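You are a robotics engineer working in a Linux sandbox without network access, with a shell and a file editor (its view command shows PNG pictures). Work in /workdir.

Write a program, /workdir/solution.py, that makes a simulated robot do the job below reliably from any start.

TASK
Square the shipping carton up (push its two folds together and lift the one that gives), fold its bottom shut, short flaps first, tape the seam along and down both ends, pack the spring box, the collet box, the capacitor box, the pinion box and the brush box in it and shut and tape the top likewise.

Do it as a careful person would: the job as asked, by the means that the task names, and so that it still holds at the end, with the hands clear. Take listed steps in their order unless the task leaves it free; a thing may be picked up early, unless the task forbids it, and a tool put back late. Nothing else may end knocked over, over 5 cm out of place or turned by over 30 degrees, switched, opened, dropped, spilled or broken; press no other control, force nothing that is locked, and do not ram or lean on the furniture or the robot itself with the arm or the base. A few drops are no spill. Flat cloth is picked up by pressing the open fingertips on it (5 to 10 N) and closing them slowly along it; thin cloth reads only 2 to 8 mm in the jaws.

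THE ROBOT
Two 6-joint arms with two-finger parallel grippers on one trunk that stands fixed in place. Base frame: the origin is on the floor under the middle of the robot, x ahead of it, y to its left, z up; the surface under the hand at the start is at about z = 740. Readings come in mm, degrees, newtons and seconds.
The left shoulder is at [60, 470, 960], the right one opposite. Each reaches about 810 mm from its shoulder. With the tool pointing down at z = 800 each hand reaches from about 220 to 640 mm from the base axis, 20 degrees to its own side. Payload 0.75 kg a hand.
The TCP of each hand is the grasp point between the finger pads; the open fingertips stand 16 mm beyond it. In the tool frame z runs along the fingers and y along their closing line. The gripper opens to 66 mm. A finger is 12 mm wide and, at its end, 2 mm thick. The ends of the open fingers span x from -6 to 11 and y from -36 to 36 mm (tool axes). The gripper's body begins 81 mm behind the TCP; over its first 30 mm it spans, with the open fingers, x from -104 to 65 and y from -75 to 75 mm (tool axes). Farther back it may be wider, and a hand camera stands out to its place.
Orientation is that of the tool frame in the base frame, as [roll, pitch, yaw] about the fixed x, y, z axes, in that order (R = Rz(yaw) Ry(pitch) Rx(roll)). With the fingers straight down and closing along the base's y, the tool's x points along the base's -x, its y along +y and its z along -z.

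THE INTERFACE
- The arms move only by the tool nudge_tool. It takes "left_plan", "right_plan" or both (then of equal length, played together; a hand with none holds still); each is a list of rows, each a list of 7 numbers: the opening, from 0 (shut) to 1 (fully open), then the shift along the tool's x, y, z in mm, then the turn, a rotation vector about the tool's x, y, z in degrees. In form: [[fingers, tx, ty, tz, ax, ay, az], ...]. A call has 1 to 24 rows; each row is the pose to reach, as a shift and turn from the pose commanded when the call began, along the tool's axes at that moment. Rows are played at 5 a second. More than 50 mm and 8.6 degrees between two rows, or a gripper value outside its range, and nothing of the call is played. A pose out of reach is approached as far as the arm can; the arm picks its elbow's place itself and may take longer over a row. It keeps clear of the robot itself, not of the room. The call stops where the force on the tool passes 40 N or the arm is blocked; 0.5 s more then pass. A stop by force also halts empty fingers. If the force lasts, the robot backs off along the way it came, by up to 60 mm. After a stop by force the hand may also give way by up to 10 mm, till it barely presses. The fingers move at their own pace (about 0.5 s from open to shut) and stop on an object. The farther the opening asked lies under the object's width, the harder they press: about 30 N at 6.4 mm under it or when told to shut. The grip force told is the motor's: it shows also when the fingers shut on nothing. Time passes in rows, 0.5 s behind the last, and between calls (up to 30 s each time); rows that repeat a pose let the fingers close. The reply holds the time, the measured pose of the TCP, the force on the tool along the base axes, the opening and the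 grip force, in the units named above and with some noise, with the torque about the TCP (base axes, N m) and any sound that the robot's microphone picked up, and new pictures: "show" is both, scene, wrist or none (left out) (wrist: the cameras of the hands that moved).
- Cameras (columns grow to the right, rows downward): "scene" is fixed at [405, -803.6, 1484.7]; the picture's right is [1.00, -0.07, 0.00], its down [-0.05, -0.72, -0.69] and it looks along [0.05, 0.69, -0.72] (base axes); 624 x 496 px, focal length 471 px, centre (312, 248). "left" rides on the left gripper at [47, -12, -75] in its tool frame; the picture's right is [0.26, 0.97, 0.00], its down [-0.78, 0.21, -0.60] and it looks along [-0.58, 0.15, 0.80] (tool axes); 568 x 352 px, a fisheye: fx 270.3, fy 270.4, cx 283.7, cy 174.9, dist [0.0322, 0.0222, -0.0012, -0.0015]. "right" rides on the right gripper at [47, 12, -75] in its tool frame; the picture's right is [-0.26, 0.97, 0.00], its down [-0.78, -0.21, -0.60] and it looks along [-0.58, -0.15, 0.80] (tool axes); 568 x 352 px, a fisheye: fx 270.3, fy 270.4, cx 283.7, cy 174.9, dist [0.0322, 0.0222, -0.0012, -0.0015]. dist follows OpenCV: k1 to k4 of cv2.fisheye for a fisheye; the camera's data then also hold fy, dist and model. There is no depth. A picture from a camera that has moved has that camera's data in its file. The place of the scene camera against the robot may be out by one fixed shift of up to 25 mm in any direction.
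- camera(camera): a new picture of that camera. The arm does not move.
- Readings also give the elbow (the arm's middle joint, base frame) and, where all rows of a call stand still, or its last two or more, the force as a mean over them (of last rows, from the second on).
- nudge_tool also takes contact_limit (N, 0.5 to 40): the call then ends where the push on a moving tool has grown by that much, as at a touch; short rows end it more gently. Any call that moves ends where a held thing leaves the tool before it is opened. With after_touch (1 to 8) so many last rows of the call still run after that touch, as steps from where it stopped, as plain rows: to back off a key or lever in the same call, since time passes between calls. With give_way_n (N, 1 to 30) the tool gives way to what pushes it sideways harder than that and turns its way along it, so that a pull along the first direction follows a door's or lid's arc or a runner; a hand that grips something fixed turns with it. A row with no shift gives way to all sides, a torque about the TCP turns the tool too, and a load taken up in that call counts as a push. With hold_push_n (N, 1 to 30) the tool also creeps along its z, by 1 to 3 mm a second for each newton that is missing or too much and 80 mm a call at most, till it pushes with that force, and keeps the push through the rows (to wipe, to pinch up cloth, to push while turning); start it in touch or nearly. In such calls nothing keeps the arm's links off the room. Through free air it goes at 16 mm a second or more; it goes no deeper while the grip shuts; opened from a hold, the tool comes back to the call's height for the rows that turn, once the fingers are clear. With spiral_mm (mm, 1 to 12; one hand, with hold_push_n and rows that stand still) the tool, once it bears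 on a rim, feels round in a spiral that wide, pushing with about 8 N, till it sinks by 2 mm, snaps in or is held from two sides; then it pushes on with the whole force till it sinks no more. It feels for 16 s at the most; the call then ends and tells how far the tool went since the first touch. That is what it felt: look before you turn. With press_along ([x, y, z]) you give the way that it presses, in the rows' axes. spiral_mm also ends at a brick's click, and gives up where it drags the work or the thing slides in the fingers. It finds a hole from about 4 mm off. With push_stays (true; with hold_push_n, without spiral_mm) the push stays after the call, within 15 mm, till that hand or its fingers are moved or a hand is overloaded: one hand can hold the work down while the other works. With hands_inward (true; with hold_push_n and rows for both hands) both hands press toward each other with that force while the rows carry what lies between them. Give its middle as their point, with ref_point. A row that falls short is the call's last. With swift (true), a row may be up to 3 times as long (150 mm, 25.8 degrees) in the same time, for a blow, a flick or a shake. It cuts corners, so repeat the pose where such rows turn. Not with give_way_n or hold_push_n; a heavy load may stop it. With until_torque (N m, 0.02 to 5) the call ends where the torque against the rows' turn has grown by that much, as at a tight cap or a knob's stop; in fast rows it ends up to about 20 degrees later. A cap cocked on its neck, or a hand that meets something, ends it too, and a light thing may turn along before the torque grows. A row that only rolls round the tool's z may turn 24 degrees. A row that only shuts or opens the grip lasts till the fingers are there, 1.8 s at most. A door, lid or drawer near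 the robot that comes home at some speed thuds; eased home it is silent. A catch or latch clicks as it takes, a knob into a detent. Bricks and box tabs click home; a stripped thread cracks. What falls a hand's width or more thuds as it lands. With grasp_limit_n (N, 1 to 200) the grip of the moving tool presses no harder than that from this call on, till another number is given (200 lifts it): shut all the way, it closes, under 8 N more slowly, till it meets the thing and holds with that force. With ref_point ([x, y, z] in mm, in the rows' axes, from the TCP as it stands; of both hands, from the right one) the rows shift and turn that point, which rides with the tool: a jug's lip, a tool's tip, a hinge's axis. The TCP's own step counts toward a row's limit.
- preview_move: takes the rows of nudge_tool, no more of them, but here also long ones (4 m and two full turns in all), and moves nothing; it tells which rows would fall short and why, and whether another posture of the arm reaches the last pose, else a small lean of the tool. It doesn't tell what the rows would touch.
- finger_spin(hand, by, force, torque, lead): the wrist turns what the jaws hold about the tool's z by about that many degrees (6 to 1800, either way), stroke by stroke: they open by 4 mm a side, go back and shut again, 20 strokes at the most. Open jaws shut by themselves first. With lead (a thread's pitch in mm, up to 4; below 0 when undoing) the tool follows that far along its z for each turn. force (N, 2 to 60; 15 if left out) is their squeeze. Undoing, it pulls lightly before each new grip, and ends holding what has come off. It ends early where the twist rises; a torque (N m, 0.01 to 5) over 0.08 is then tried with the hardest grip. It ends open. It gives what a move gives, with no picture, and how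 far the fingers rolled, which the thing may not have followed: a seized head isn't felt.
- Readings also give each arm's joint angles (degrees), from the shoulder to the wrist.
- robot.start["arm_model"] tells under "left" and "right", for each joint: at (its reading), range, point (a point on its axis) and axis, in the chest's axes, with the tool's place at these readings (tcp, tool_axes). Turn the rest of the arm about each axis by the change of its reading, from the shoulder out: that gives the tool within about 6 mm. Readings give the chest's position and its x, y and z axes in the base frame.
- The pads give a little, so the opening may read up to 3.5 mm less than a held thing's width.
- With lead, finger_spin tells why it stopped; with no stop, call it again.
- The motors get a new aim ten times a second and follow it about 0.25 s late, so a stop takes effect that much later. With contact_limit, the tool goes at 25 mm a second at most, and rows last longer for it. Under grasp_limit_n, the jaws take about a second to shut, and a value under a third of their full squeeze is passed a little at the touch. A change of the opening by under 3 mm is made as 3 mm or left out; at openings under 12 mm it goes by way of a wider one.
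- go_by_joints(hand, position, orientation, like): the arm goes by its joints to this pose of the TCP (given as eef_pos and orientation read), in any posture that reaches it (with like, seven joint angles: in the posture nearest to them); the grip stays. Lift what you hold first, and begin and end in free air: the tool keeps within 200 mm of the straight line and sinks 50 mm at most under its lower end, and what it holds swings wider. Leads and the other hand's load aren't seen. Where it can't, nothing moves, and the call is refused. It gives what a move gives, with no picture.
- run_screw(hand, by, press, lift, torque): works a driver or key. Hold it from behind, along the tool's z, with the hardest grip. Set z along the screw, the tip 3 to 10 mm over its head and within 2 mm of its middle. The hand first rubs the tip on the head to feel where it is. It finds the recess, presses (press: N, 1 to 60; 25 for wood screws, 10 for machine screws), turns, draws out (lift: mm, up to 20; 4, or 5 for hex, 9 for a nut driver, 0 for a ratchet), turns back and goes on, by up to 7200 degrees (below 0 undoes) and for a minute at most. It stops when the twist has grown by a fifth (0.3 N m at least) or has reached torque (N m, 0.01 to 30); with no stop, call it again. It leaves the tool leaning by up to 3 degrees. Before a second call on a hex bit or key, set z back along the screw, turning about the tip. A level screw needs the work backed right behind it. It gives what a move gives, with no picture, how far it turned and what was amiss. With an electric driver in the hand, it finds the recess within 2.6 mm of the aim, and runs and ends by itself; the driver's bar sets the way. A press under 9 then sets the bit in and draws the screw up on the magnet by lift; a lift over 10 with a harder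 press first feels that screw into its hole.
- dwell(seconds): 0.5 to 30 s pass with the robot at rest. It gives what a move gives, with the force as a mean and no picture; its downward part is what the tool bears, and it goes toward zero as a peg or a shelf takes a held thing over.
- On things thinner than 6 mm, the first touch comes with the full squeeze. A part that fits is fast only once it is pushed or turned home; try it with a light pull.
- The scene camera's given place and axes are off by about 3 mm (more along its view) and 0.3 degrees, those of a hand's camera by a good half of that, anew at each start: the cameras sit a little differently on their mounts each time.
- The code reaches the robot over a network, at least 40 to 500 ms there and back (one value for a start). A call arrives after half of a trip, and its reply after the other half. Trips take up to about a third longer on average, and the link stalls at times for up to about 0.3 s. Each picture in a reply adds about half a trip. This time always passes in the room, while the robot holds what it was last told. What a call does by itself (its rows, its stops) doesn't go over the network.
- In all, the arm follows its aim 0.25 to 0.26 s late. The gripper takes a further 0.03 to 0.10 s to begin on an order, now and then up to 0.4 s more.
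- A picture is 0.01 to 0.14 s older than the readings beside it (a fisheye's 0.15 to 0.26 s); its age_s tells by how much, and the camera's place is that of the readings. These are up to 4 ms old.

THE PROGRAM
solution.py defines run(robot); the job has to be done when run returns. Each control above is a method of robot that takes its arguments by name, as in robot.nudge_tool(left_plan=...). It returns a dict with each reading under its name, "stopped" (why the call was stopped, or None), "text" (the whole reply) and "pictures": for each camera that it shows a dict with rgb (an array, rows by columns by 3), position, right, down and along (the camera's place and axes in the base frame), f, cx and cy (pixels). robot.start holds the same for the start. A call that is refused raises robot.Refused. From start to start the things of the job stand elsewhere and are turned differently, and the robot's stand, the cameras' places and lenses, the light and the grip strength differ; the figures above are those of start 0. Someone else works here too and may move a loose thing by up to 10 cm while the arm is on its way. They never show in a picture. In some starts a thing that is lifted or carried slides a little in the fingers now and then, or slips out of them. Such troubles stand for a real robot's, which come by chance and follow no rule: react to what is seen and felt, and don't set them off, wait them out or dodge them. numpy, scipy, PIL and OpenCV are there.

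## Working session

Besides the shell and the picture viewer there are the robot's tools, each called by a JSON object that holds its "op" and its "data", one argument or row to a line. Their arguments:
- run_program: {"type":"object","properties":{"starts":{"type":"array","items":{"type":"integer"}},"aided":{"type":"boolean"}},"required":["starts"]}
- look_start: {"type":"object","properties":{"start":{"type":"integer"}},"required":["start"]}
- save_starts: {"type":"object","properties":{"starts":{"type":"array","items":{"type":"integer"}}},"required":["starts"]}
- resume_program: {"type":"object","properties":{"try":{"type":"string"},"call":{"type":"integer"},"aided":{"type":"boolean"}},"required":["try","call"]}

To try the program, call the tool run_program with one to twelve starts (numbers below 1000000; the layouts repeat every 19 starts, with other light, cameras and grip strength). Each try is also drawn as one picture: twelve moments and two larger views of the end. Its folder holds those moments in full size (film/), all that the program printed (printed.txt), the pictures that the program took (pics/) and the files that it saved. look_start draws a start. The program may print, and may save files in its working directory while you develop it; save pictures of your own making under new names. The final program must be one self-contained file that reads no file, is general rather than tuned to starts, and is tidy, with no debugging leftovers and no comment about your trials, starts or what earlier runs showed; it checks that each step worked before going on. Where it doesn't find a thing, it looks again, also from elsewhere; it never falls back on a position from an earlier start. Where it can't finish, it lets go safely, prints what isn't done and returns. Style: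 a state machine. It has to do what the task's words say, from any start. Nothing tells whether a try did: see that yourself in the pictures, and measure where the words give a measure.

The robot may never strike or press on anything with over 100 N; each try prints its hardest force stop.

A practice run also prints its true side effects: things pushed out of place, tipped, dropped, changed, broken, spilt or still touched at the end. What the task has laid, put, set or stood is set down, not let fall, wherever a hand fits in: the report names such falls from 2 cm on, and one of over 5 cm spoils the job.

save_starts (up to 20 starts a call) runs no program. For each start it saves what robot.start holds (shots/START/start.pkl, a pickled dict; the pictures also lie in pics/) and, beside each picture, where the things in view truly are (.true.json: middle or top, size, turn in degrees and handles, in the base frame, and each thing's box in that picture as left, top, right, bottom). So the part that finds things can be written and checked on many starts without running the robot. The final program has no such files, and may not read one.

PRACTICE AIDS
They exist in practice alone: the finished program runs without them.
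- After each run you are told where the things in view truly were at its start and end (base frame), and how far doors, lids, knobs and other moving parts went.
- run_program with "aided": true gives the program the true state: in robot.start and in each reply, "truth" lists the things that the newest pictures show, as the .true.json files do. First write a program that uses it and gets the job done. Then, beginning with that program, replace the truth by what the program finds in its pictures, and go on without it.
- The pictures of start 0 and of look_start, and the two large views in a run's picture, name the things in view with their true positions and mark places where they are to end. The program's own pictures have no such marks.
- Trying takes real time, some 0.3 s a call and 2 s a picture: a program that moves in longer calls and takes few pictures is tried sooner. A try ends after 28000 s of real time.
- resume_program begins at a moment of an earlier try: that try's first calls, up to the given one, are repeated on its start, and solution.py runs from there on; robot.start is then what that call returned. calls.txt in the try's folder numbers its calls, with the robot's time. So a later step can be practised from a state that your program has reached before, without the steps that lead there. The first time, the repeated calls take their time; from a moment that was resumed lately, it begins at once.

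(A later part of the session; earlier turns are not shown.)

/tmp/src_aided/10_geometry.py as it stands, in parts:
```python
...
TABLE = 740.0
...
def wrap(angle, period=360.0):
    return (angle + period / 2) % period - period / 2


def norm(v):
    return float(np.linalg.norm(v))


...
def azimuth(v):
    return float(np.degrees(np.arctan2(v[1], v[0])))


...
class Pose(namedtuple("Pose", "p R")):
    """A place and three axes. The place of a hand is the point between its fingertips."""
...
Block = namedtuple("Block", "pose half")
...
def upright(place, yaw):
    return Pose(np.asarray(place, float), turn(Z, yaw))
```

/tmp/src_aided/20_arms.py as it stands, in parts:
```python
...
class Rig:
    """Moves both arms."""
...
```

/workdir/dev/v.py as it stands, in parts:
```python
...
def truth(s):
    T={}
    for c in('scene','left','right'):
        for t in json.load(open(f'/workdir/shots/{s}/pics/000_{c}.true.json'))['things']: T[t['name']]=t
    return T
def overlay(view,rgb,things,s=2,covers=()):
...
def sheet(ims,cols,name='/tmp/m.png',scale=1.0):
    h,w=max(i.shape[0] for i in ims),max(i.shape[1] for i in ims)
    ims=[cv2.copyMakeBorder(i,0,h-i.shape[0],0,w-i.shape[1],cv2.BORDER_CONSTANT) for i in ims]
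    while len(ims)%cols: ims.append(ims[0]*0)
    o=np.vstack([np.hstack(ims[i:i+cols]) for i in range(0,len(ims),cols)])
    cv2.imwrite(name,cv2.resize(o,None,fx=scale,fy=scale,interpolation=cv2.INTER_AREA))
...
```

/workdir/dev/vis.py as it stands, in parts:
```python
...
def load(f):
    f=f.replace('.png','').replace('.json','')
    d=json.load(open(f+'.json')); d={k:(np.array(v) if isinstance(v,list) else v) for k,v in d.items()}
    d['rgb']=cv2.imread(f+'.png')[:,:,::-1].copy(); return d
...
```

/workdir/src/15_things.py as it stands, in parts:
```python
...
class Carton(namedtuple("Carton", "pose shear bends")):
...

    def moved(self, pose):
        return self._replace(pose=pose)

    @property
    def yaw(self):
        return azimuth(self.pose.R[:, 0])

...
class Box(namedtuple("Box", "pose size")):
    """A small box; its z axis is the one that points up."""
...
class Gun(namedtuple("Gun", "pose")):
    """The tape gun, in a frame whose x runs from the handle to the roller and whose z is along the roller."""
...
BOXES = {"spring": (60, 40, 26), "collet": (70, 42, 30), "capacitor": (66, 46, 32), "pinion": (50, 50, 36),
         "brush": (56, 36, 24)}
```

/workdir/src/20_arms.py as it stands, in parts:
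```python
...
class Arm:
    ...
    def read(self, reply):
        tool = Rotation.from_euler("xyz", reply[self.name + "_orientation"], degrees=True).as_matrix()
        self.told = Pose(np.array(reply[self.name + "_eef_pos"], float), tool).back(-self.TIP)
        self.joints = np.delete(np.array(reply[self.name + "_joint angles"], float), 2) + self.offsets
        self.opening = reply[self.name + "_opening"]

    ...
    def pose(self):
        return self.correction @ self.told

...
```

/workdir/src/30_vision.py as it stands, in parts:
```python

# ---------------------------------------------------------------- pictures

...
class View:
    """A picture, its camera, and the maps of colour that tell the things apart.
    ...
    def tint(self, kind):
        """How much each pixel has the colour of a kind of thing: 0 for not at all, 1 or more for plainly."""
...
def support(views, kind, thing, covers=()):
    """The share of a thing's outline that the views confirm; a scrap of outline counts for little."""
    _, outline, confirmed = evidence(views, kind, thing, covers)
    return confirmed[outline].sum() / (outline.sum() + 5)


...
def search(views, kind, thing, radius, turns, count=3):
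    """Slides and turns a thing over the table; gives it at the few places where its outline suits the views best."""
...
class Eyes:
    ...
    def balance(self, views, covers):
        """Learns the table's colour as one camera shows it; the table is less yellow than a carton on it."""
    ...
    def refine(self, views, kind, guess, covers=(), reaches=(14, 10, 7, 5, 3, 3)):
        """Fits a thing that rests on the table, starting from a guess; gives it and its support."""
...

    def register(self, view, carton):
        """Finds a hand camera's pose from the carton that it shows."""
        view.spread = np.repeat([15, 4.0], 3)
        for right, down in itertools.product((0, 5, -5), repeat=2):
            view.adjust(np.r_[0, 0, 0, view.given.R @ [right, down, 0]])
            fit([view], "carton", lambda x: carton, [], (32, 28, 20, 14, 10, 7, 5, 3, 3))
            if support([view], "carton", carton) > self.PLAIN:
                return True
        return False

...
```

```bash
cd /workdir; cat dev/v.py dev/dry2.py; cat /tmp/t5.py; ls runs | tail -20; ls runs/085_start0 | head -50
```

```text
"""offline vision helpers"""
import sys,glob,pickle,json,time
exec(compile(''.join(open(f).read() for f in sorted(glob.glob('/workdir/src/*.py'))),'src','exec'))
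np.set_printoptions(suppress=True, precision=1, linewidth=200)
def truth(s):
    T={}
    for c in('scene','left','right'):
        for t in json.load(open(f'/workdir/shots/{s}/pics/000_{c}.true.json'))['things']: T[t['name']]=t
    return T
def overlay(view,rgb,things,s=2,covers=()):
    im=cv2.resize(np.ascontiguousarray(rgb[:,:,::-1]),None,fx=s,fy=s,interpolation=cv2.INTER_CUBIC)
    m=cv2.resize(view.clear,None,fx=s,fy=s,interpolation=cv2.INTER_NEAREST)<0.5
    im[m]=im[m]*0.8+np.array([35,0,20])
    for kind,thing in things:
        e=edges_in(view,kind,thing.blocks(),covers)
        ok=contrasts(view,kind,e,2).max(1)>0.3
        for p,o,k in zip(e.pixel,e.outline,ok):
            cv2.circle(im,(((p+0.5)*s-0.5)*16).astype(int),18,((0,255,0) if o else (255,160,0)) if k else ((0,0,255) if o else (255,0,255)),-1,cv2.LINE_AA,4)
    return im
I=upright(np.zeros(3),0)
def sheet(ims,cols,name='/tmp/m.png',scale=1.0):
    h,w=max(i.shape[0] for i in ims),max(i.shape[1] for i in ims)
    ims=[cv2.copyMakeBorder(i,0,h-i.shape[0],0,w-i.shape[1],cv2.BORDER_CONSTANT) for i in ims]
    while len(ims)%cols: ims.append(ims[0]*0)
    o=np.vstack([np.hstack(ims[i:i+cols]) for i in range(0,len(ims),cols)])
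    cv2.imwrite(name,cv2.resize(o,None,fx=scale,fy=scale,interpolation=cv2.INTER_AREA))
class Plain(namedtuple('Plain','pose half')):
    def blocks(s): return [Block(s.pose,s.half)]
def flat_truth(T):
    t=T['shipping carton']; R=axes(-turn(Z,t['yaw'])@Y,heading(t['yaw']))
    return Carton(Pose(np.array(t['centre'])+R@[75,4.6,0],R),2.0,(0.0,)*8)
h=open('/workdir/dev/harness.py').read(); exec(h[h.index('def true_carton'):h.index('class TrueEyes')])
def recs(run):
    for f in sorted(glob.glob(f'/workdir/runs/{run}/rec_*.pkl')):
        r=pickle.load(open(f,'rb')); r['n']=int(f[-8:-4])
        for p in r['pics'].values(): p['rgb']=cv2.imdecode(np.frombuffer(p['rgb'],np.uint8),1)[:,:,::-1]
        r['arms']=[Arm(n,r['last']) for n in('left','right')]
        e=r['expected']; r['expected']=e and Carton(Pose(*e[0]),e[1],e[2])
        yield r
"""kinematic dry run: dry2.py start [WORKx WORKy yaw]"""
import sys,glob,pickle,json
exec(''.join(open(f).read() for f in sorted(glob.glob('/workdir/src/*.py'))))
np.set_printoptions(suppress=True, precision=0, linewidth=200)
def truth(s):
    T={}
    for c in('scene','left','right'):
        for t in json.load(open(f'/workdir/shots/{s}/pics/000_{c}.true.json'))['things']: T[t['name']]=t
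    return T
class FakeRobot:
    class Refused(Exception): pass
    def __init__(s,n): s.start=pickle.load(open(f'/workdir/shots/{n}/start.pkl','rb'))
class Eyes:
    def __init__(s,rig): s.rig=rig
    def carton(s,e):
        if e: return e
        t=T.get('shipping carton',dict(centre=[425,-205,742],yaw=-113)); R=axes(-turn(Z,t['yaw'])@Y,heading(t['yaw']))
        return Carton(Pose(np.array(t['centre'])+R@[75,4.6,0],R),2.0,(0.0,)*8)
    def gun(s):
        t=T.get('red tape gun',dict(centre=[620,-520,769],yaw=5)); return upright(t['centre'],t['yaw'])
    def boxes(s): return {n:upright(T[n+' box']['centre'],T[n+' box']['yaw']) for n in BOXES if n+' box' in T}
    def gun_hold(s,g): return g
    def box(s,n,a,g): return g
st={}; DBG=__import__('os').environ.get('DBG')
def upd(k,v,f=min): st[k]=f(st.get(k,v),v)
def play(rig,tracks,**o):
    rig.rips+=1
    for knots in zip(*tracks.values()):
        for a,(q,g,p) in zip(tracks,knots):
            upd(a.name[0]+'jump',np.abs(q-a.aim).max(),max); a.aim,a.grip,a.push=q,g,p; a.joints=q; a.pose=a.forward(q); a.synced=True
            upd(a.name[0]+'lim',a.margin(q)); upd(a.name[0]+'q5',abs(q[4]))
            b=a.balls(q); upd(a.name[0]+'z',(b[4:,2]-b[4:,3]).min()-TABLE); upd(a.name[0]+'bench',(gap(a.BENCH,b[:,:3])-b[:,3]).min())
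            if DBG and (gap(a.BENCH,b[:,:3])-b[:,3]).min()<0: print(a.name,q,a.pose.p,(gap(a.BENCH,b[:,:3])-b[:,3]).argmin(),b[(gap(a.BENCH,b[:,:3])-b[:,3]).argmin()])
            if job.carton: upd(a.name[0]+'cart',min((gap(k,b[4:13,:3])-b[4:13,3]).min() for k in job.carton.blocks()[:4]))
        A,B=[a.balls(a.aim) for a in rig.arms]; skip=[0,1,2,3]
        A=np.delete(A,skip,0); upd('arms',(np.linalg.norm(A[:,None,:3]-B[4:,:3],axis=2)-B[4:,3]-A[:,3:]).min())
Rig.play=play; Rig.call=lambda *a,**k:None
def sync(rig,a,q): a.aim=a.joints=q; a.pose=a.forward(q); a.synced=True; upd(a.name[0]+'flips',st.get(a.name[0]+'flips',0)+1,max)
Rig.sync=sync
wr=Arm.within_reach
def within(a,p):
    r=wr(a,p)
    if sys._getframe(1).f_code.co_name not in('solve','ease','<listcomp>'): upd(a.name[0]+'lean',r.angle_to(p),max)
    return r
Arm.within_reach=within
Job.note=lambda j,w: notes.append(w) if not isinstance(w,str) else None
def dry(n,verbose=True,only=None):
    global T,job,notes
    T=truth(n); job=Job(FakeRobot(n)); state=job.survey
    for _ in range(45):
        if not state: break
        st.clear(); notes=[]; name=state.__name__; t0=__import__('time').process_time()
        try: state=state()
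        except Setback as e: print(n,name,'FAIL',e); return
        if verbose and (not only or name in only): print(f'{name:13s}',' '.join(f'{k}={v:.0f}' for k,v in sorted(st.items()) if not(k.endswith(('lim','bench','cart','z','q5','arms')) and v>30 or k.endswith('lean') and v<1 or k.endswith('jump') and v<20)),[tuple(round(v) if isinstance(v,float) else v for v in x) if isinstance(x,tuple) else x for x in notes[:2]],f'{__import__("time").process_time()-t0:.0f}s')
if __name__=='__main__':
    if len(sys.argv)>2: Job.WORK=np.array([float(v) for v in sys.argv[2:4]]); Job.WORK_YAW=float(sys.argv[4])
    for n in sys.argv[1].split(','): print('start',n); dry(int(n),only=__import__('os').environ.get('ONLY'))
exec(open('/workdir/dev/v.py').read())
out=pickle.load(open('/tmp/cal.pkl','rb'))
class FR:
    def __init__(s,n): s.start=pickle.load(open(f'/workdir/shots/{n}/start.pkl','rb'))
for s in(0,13,16):
  for use in ((0,1,2,3,4,5,6,7,8),(0,2,3,5,6),(1,2,3,6,7)):
    T=truth(s); R=list(recs(f'085_start{s}'))
    for r in R: T.update(r['truth'])
    c=true_carton(T,None); rig=Rig(FR(s)); E=Eyes(rig); t0=time.time()
    sc=View('scene',R[0]['pics']['scene'],I,R[0]['arms']); E.balance([sc],())
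    g=Carton(Pose(np.array([460,-220,TABLE+6.6]),axes(-turn(Z,-80)@Y,heading(-80))),2.0,(0.0,)*8)
    f,sh=E.locate([sc],'carton',g,radius=240,turns=range(-48,49,8)); t1=time.time()
    E.balance([sc],f.blocks())
    shots={}
    for k,a in enumerate(rig.arms):
        rr=[r for r in R if a.name in r['pics']]; shots[a]=[(rr[i]['arms'][k].joints,View(a.name,rr[i]['pics'][a.name],I,rr[i]['arms'])) for i in use]
    f=E.calibrate(sc,f,shots); d=f.pose.p-c.pose.p
    print(s,use,'%.2f'%sh,d,round(f.yaw-c.yaw,1),'%.1f %.1f'%(t1-t0,time.time()-t1),E.table['scene']*100,c.pose.p[2])
    for a in rig.arms:
        e=[]
        for q,hand,c0,c1,_,sup in out[s,a.name]:
            tip=(Pose(*c1)@Pose(*c0).inverse()).at(hand[0]); mine=(a.forward(q+a.offsets)@(a.forward(q)-a.base).inverse()).at(hand[0])
            if sup>0.88: e.append(mine-d-tip)
        print('   ',a.name,a.offsets,a.base,'tip err mean',np.mean(e,0),'max',np.abs(e).max(0))
068_start18
069_start18
070_start18
071_start18
072_start18
073_start18
074_start18
075_start18
076_start18
077_start18
078_start18
079_start18
080_start18
081_start18
082_start18
083_start18
084_start18
085_start0
085_start13
085_start16
calls.txt
film
film.png
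pics
printed.txt
rec_0013.pkl
rec_0016.pkl
rec_0018.pkl
rec_0020.pkl
rec_0022.pkl
rec_0024.pkl
rec_0026.pkl
rec_0029.pkl
rec_0031.pkl
rec_0034.pkl
rec_0036.pkl
rec_0040.pkl
rec_0042.pkl
rec_0044.pkl
rec_0046.pkl
rec_0048.pkl
rec_0051.pkl
rec_0054.pkl
rec_0056.pkl
rec_0059.pkl
rec_0061.pkl
solution.py
```

```bash
cd /workdir; tail -60 runs/084_start18/printed.txt | cut -c1-200; grep -h "==" runs/07[0-9]*/printed.txt runs/08[0-4]*/printed.txt | cut -c1-120 | head -70
```

```text
== #505 t=1563 fold_long C[ 425 -168  790] y-55 t0 w92 b82/-55/84/-60
#509 [(-50, 15), (35, 20)] l[-1 -2 11]o0 r[1 0 0]o0 C[ 425 -168  790] y-55 t0 w92 b82/-55/84/-60
#512 upright l[ -3   3 -22]o0 r[ 3 -2  0]o0 C[ 421 -172  790] y-54 t0 w92 b82/8/84/7
#514 (0, 30) l[15 11 -9]o0 r[-4  2 -1]o0 C[ 429 -158  790] y-45 t0 w90 b84/32/85/27
#515 (45, 90) l[-5 -5  8]o0 r[-5  4  0]o0 C[ 428 -159  790] y-44 t0 w90 b90/90/90/90
== #523 t=1643 take_gun C[ 428 -159  790] y-44 t0 w90 b87/51/87/49
#533 gripped r[0 1 1]o22 C[ 428 -159  790] y-44 t0 w90 b87/51/87/49
   hold [-47.4 -16.4  -9.6] z [ 81.7  -0.5 -57.7] slope 35
== #534 t=1672 tape C[ 428 -159  790] y-44 t0 w90 b87/51/87/49
   hold [-46.8 -17.6 -10.4] z [ 82.4   1.5 -56.7] slope 35
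#541 held l[-10  -2   9]o66 r[ 1  1 -1]o22 C[ 428 -160  790] y-44 t0 w90 b90/89/90/90 roller[149   6  75] lean6 hold[-47 -18 -11] s34
#547 pressed l[-10  -2   9]o66 r[ 1 -2 -7]o23 C[ 429 -160  790] y-44 t0 w90 b90/89/90/90 roller[127  -4 -63] lean13 hold[-50 -19 -10] s35 rip
#548 rolled l[-10  -2   9]o66 r[ 0 -1 -8]o24 C[ 428 -160  790] y-44 t0 w90 b90/89/90/90 roller[126  -7 -28] lean13 hold[-49 -19 -11] s36 rip, snap, rip
#549 overrun l[-10  -2   9]o66 r[-2  4  0]o24 C[ 429 -160  790] y-44 t0 w90 b90/89/90/90 roller[120   2   4] lean13 hold[-49 -18 -11] s35 rip, rip
#556 pressed l[-10  -2   9]o66 r[-3  0  0]o22 C[ 429 -160  790] y-44 t0 w90 b90/90/90/90 roller[104  -6  11] lean12 hold[-51 -18 -12] s35
#557 rolled l[-10  -2   9]o66 r[-2 -1  0]o22  roller[72 -6 11] lean12 hold[-51 -18 -12] s35 rip
#558 rolled l[-10  -2   9]o66 r[-2 -2  0]o22  roller[40 -8 11] lean12 hold[-51 -18 -12] s36 rip
#559 rolled l[-10  -2   9]o66 r[-1 -2  1]o22  roller[ 6 -7 11] lean12 hold[-51 -18 -13] s35 rip
#560 overrun l[-10  -2   9]o66 r[-2 -2  1]o22  roller[ 6 -7 11] lean12 hold[-52 -18 -12] s35
#562 aside l[0 3 9]o0 r[-2  1  0]o22 C[ 430 -161  790] y-45 t0 w90 b90/90/90/90 roller[ 2 -6 30] lean12 hold[-52 -18 -13] s36
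#568 pressed l[0 3 9]o0 r[ 2 -3  0]o22  roller[24 -5 11] lean12 hold[-52 -18 -12] s36 rip
#569 rolled l[0 3 9]o0 r[ 2 -2  0]o22  roller[-16  -7  11] lean12 hold[-52 -19 -13] s36 rip
#570 rolled l[0 3 9]o0 r[ 2 -3  0]o22  roller[-54  -8  11] lean12 hold[-52 -18 -12] s36 rip
#571 rolled l[0 3 9]o0 r[ 2 -4  1]o22  roller[-92  -9  11] lean12 hold[-53 -19 -13] s36 rip
#572 overrun l[0 3 9]o0 r[-5  1 -8]o22  roller[-122  -16    2] lean12 hold[-53 -18 -13] s36 rip
#580 pressed l[1 2 9]o0 r[-2  1 -6]o23 C[ 431 -162  790] y-45 t0 w90 b90/90/90/90 roller[-125   -7  -30] lean51 hold[-58 -17 -13] s36 rip
#581 rolled l[1 2 9]o0 r[-3  0  0]o23  roller[-126   -7  -55] lean50 hold[-58 -18 -14] s36 rip, snap, rip
#582 overrun l[1 2 9]o0 r[-4  0  0]o23 C[ 431 -163  790] y-45 t0 w90 b90/90/90/90 roller[-126   -9  -67] lean50 hold[-58 -18 -13] s36 rip
#588 corner l[1 2 9]o0 r[ 5 -4  9]o24  roller[-114   -6    9] lean51 hold[-58 -17 -14] s36 snap, rip rip
#589 cut l[1 2 9]o0 r[0 1 0]o23  roller[-211   -1   47] lean25 hold[-56 -18 -13] s35 snap
== #592 t=1810 put_gun C[ 428 -159  790] y-44 t0 w90 b87/90/87/90
   hold [-51.7 -15.9 -10.3] z [ 84.8   1.5 -53. ] slope 32
#598 down r[ 9  0 10]o22 C[ 430 -159  790] y-44 t0 w90 b90/90/90/90 roller[418  55 -69] lean84 hold[-54 -14 -11] s66
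#606 [10.0, -7.0, 0.0, 1] r[ 1 -2 -1]o66 
== #117 t=433 take_gun C[ 444 -139  864] y-48 t0 w88 b89/53/89/53
== #125 t=455 tape C[ 444 -139  864] y-48 t0 w88 b89/53/89/53
== #125 t=24 tape C[ 444 -139  864] y-48 t0 w88 b89/53/89/53
== #125 t=455 tape C[ 444 -139  864] y-48 t0 w88 b89/53/89/53
== #183 t=592 put_gun C[ 444 -139  864] y-48 t0 w88 b89/90/89/90
== #197 t=636 turn_over C[ 444 -135  864] y-48 t0 w88 b90/90/90/90
== #197 t=636 turn_over C[ 444 -135  864] y-48 t0 w88 b90/90/90/90
== #220 t=712 place C[ 459 -137  791] y-54 t1 w92 b-0/1/-1/1
== #233 t=744 splay C[ 443 -163  791] y-46 t1 w92 b-0/1/-1/1
== #251 t=812 crease_short C[ 440 -163  790] y-47 t0 w92 b-0/-49/-1/-51
== #197 t=636 turn_over C[ 444 -135  864] y-48 t0 w88 b90/90/90/90
== #218 t=699 place C[ 403 -194  818] y-43 t0 w88 b90/89/90/90
== #197 t=636 turn_over C[ 444 -135  864] y-48 t0 w88 b90/90/90/90
== #220 t=702 place C[ 473 -136  791] y-56 t1 w92 b0/0/-1/1
== #197 t=636 swing C[ 444 -135  864] y-48 t0 w88 b90/90/90/90
== #210 t=684 turn_over C[ 444 -143  864] y-67 t0 w88 b90/90/90/90
== #232 t=751 place C[ 462 -131  818] y-69 t0 w92 b-0/0/1/1
== #248 t=796 splay C[ 437 -155  791] y-46 t1 w92 b-0/1/1/1
== #248 t=796 splay C[ 437 -155  791] y-46 t1 w92 b-0/1/1/1
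== #265 t=863 pack C[ 437 -150  790] y-45 t1 w92 b-0/-56/2/-60
== #287 t=923 pack C[ 437 -150  790] y-45 t1 w92 b-0/-56/2/-60
== #306 t=969 pack C[ 437 -150  790] y-46 t0 w92 b-0/-56/2/-60
== #325 t=1028 pack C[ 437 -150  790] y-46 t0 w92 b-0/-56/2/-60
== #346 t=1085 pack C[ 445 -143  791] y-45 t0 w92 b-0/-56/1/-59
== #364 t=1139 pack C[ 445 -143  791] y-45 t0 w92 b-0/-56/1/-59
== #386 t=1197 pack C[ 433 -150  791] y-42 t0 w92 b-0/-55/1/-60
== #403 t=1248 pack C[ 433 -150  791] y-42 t0 w92 b-0/-55/1/-60
== #426 t=1300 pack C[ 439 -142  790] y-43 t1 w92 b-0/-56/1/-59
== #446 t=1358 pack C[ 439 -142  790] y-43 t1 w92 b-0/-56/1/-59
== #465 t=1407 pack C[ 428 -156  791] y-47 t0 w92 b-0/-55/1/-59
== #467 t=1416 crease_short C[ 428 -156  791] y-47 t0 w92 b-0/-55/1/-59
== #467 t=1416 crease_short C[ 428 -156  791] y-47 t0 w92 b-0/-55/1/-59
== #490 t=1495 fold_short C[ 426 -169  790] y-55 t0 w92 b30/-55/32/-60
== #505 t=1563 fold_long C[ 425 -168  790] y-55 t0 w92 b82/-55/84/-60
== #505 t=1563 fold_long C[ 425 -168  790] y-55 t0 w92 b82/-55/84/-60
== #525 t=1642 take_gun C[ 431 -162  790] y-35 t0 w90 b87/51/87/49
== #505 t=1563 fold_long C[ 425 -168  790] y-55 t0 w92 b82/-55/84/-60
== #523 t=1643 take_gun C[ 428 -159  790] y-44 t0 w90 b87/51/87/49
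== #534 t=1672 tape C[ 428 -159  790] y-44 t0 w90 b87/51/87/49
== #592 t=1810 put_gun C[ 428 -159  790] y-44 t0 w90 b87/90/87/90
```

View /workdir/runs/084_start18/film.png

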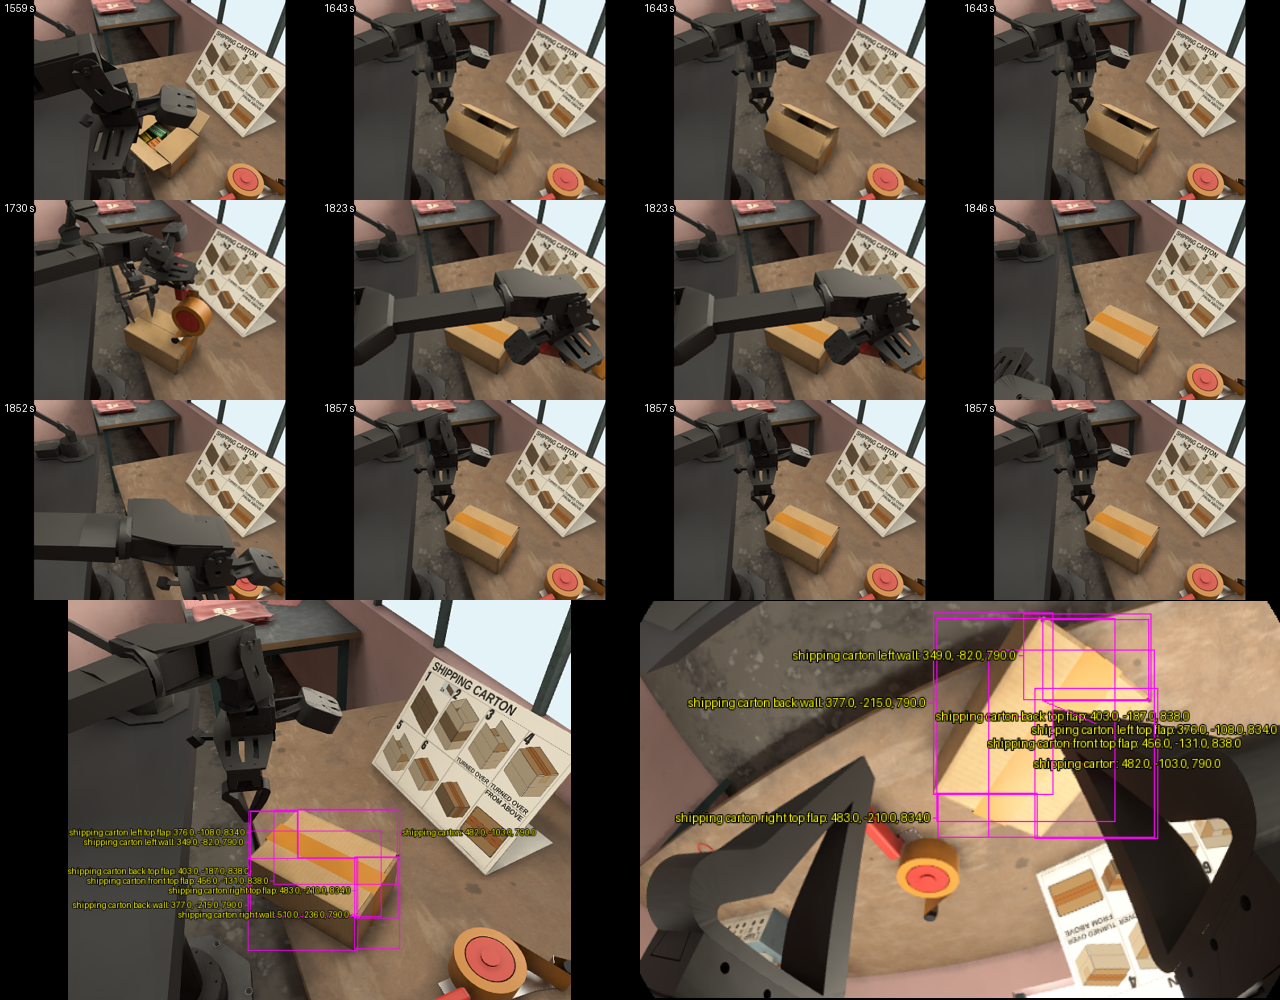

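```bash
cd /workdir; python - <<'E'
import re
p='src/30_vision.py'; s=open(p).read()
s=s.replace('''class Eyes:
    """Takes pictures and finds the things in them."""
''','''def spots(views, kind, height):
    """Where patches of a thing's colour lie if they are at that height over the work area, the largest first."""
    found = []
    for view in views:
        _, _, stats, centres = cv2.connectedComponentsWithStats((view.tint(kind) * view.clear > 0.6).astype(np.uint8))
        rays = view.rays(centres[1:])
        distances = (height - view.pose.p[2]) / np.minimum(rays[:, 2], -0.01)
        found += zip(stats[1:, 4] * (distances / view.focal[0]) ** 2, view.pose.p + distances[:, None] * rays)
    chosen = []
    for area, place in sorted(found, key=lambda spot: -spot[0]):
        if area > 250 and 180 < place[0] < 850 and -850 < place[1] < 550 and all(norm(place - other) > 25 for other in chosen):
            chosen.append(place)
    return chosen


class Eyes:
    """Takes pictures and finds the things in them."""
''')
s=s.replace('''    def register(self, view, carton):''','''    def find(self, views, kind, shapes, covers):
        """Finds a box or the gun by its colour, anywhere on the table, as one of its shapes; gives it and its support."""
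        best = None, 0.0
        colour, radius, turns = ("tape", 63, range(-180, 180, 12)) if kind == "gun" else (kind, 21, range(0, 180, 15))
        for shape in shapes:
            for place in spots(views, colour, shape.pose.p[2])[:8]:
                for option in search(views, kind, shape.moved(Pose(place, shape.pose.R)), radius, turns, 2):
                    best = max(best, self.refine(views, kind, option, covers, (7, 5, 3, 3)), key=lambda result: result[1])
                if best[1] >= self.PLAIN + 0.1:
                    return best
            if best[1] >= self.PLAIN:
                break
        return best

    def register(self, view, carton):''')
open(p,'w').write(s)
p='src/15_things.py'; s=open(p).read()
s=s.replace('''    def moved(self, pose):
        return self._replace(pose=pose)

    def blocks(self):
        return [Block(self.pose, self.size / 2)]
''','''    @staticmethod
    def shapes(name):
        """A box on the table: lying flat, on its side and on end."""
        sizes = [np.array(BOXES[name], float)[order] for order in ([0, 1, 2], [0, 2, 1], [1, 2, 0])]
        return [Box(upright([0, 0, TABLE + size[2] / 2], 0), size) for size in sizes]

    def moved(self, pose):
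        return self._replace(pose=pose)

    def blocks(self):
        return [Block(self.pose, self.size / 2)]
''')
open(p,'w').write(s)
E
cat > /tmp/t6.py <<'E'
exec(open('/workdir/dev/v.py').read())
class FR:
    def __init__(s,n): s.start=pickle.load(open(f'/workdir/shots/{n}/start.pkl','rb'))
ims=[]
for s in map(int,sys.argv[1].split(',')):
    T=truth(s); rig=Rig(FR(s)); E=Eyes(rig); t0=time.time(); pic=rig.robot.start['pictures']['scene']
    sc=View('scene',pic,I,rig.arms); E.balance([sc],())
    out=f'{s} '; things=[]
    for k in list(BOXES)+['gun']:
        t0=time.time()
        f,sh=E.find([sc],k,Box.shapes(k)[:1] if k!='gun' else [Gun(upright([0,0,TABLE+29],0))],())
        t=T.get(k+' box' if k!='gun' else 'red tape gun')
        if f is None: out+=f'| {k[:3]} none {t is not None}'; continue
        things.append((k,f))
        out+=f"| {k[:3]} {sh:.2f} "+(f"{(f.pose.p-t['centre'])[:2].round().astype(int)} {wrap(azimuth(f.pose.R[:,0])-t['yaw'],360 if k=='gun' else 90 if k=='pinion' else 180):.0f}" if t else '?')+f' {time.time()-t0:.1f}s'
    print(out); ims.append(overlay(sc,pic['rgb'],things))
sheet(ims[:4],2,scale=0.7)
E
timeout 500 python /tmp/t6.py 0,1,2,3,4,5,6,7,8,9,10,11,12,13,14,15,16,17,18
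```

```text
0 | spr 0.92 [7 8] 2 0.1s| col 0.92 [ 7 11] -9 0.0s| cap 0.91 [ 6 13] 8 0.0s| pin 0.92 [ 6 10] 6 0.1s| bru 0.90 [7 9] -1 0.1s| gun 0.82 ? 1.0s
1 | spr 0.91 [2 4] 1 0.0s| col 0.92 [4 2] 1 0.0s| cap 0.93 [4 2] 0 0.0s| pin 0.92 [4 3] 1 0.0s| bru 0.92 [5 2] 2 0.1s| gun 0.83 ? 0.6s
2 | spr 0.92 [-11  10] -3 0.1s| col 0.88 [-10  19] 1 0.0s| cap 0.89 [-12  23] -4 0.0s| pin 0.86 [-10  17] 0 0.1s| bru 0.92 [-12  13] 7 0.1s| gun 0.92 ? 0.2s
3 | spr 0.91 [-6 10] -1 0.0s| col 0.92 [-6 10] 0 0.0s| cap 0.92 [-6 10] -4 0.0s| pin 0.92 [-6 10] -1 0.0s| bru 0.77 [ -77 -772] -52 0.1s| gun 0.94 ? 0.5s
4 | spr 0.91 [-12  -4] 1 0.0s| col 0.84 [-12   1] -1 0.0s| cap 0.77 [-8  2] 12 0.0s| pin 0.92 [-10   0] 3 0.1s| bru 0.90 [-11  -3] 1 0.1s| gun 0.76 ? 1.1s
5 | spr 0.91 [  8 -10] -1 0.0s| col 0.81 [ 9 -5] -9 0.0s| cap 0.89 [ 8 -5] -2 0.0s| pin 0.59 [ 9 -9] 5 0.1s| bru 0.80 [11 -8] -0 0.1s| gun 0.41 ? 1.1s
6 | spr 0.91 [20  8] 1 0.0s| col 0.86 [18 11] 1 0.0s| cap 0.74 [25 18] -14 0.0s| pin 0.81 [15 13] 4 0.1s| bru 0.80 [18 10] -2 0.1s| gun 0.74 ? 1.3s
7 | spr none True| col 0.87 [-9 22] -4 0.0s| cap 0.90 [-6 27] 0 0.0s| pin 0.76 [-8 23] 1 0.1s| bru 0.90 [-6 23] 2 0.1s| gun 0.83 ? 1.1s
8 | spr 0.91 [-7 -5] -5 0.0s| col 0.73 [-6  8] -3 0.0s| cap 0.92 [-7  1] 5 0.0s| pin 0.69 [ 426 -485] -29 0.1s| bru 0.70 [-8  0] 7 0.1s| gun 0.55 ? 1.3s
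9 | spr 0.91 [14 20] -2 0.0s| col 0.93 [14 19] 5 0.0s| cap 0.89 [18 16] 18 0.0s| pin 0.86 [15 18] -1 0.1s| bru 0.91 [15 20] 1 0.1s| gun 0.97 ? 0.2s
10 | spr 0.91 [ 12 -14] 1 0.0s| col 0.92 [ 14 -14] -0 0.0s| cap 0.89 [ 14 -14] -4 0.0s| pin 0.90 [ 12 -15] 3 0.0s| bru 0.86 [ -14 -630] 15 0.0s| gun 0.28 ? 1.0s
11 | spr 0.93 [-12   0] 1 0.0s| col 0.92 [-9 -1] 4 0.0s| cap 0.88 [-3 -3] -7 0.0s| pin 0.83 [-9 -1] -2 0.1s| bru 0.92 [-12  -1] 3 0.1s| gun 0.96 [-14   0] -2 0.2s
12 | spr 0.85 [ 7 -9] 1 0.1s| col 0.91 [  9 -11] 1 0.0s| cap 0.92 [  9 -11] -2 0.0s| pin 0.92 [  7 -10] 3 0.0s| bru 0.80 [   3 -668] 3 0.0s| gun 0.72 [ 52 -57] -22 0.9s
13 | spr 0.91 [ -4 -17] 0 0.0s| col 0.92 [ -4 -17] 3 0.0s| cap 0.75 [ -4 -17] 7 0.0s| pin 0.92 [ -5 -16] -1 0.1s| bru 0.90 [ 135 -676] -62 0.1s| gun 0.96 [  2 -24] -0 0.2s
14 | spr 0.91 [ 5 -8] -1 0.0s| col 0.72 [ 4 -9] -13 0.0s| cap 0.91 [ 5 -6] -5 0.0s| pin 0.92 [ 5 -9] 6 0.0s| bru 0.90 [ 4 -8] 0 0.0s| gun 0.29 ? 1.1s
15 | spr 0.92 [-16   3] -2 0.0s| col 0.92 [-15   6] -5 0.0s| cap 0.86 [-14  11] 11 0.0s| pin 0.92 [-16   3] 8 0.1s| bru 0.90 [-18   5] 0 0.1s| gun 0.85 ? 1.2s
16 | spr 0.83 [20  4] -6 0.0s| col none True| cap none True| pin 0.88 [21 -3] -2 0.1s| bru 0.67 [ 361 -511] 70 0.1s| gun 0.94 ? 0.2s
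17 | spr 0.91 [ 2 11] -2 0.0s| col 0.70 [ 3 16] -9 0.0s| cap 0.81 [ 2 16] -9 0.0s| pin 0.66 [ 306 -324] -38 0.1s| bru 0.90 [ 2 15] -2 0.1s| gun 0.80 ? 1.2s
18 | spr 0.91 [ 9 14] 0 0.0s| col 0.57 [ 6 63] 32 0.0s| cap 0.92 [ 9 16] -6 0.1s| pin 0.93 [ 8 14] -1 0.1s| bru 0.90 [10 14] -1 0.1s| gun 0.70 ? 1.4s
```

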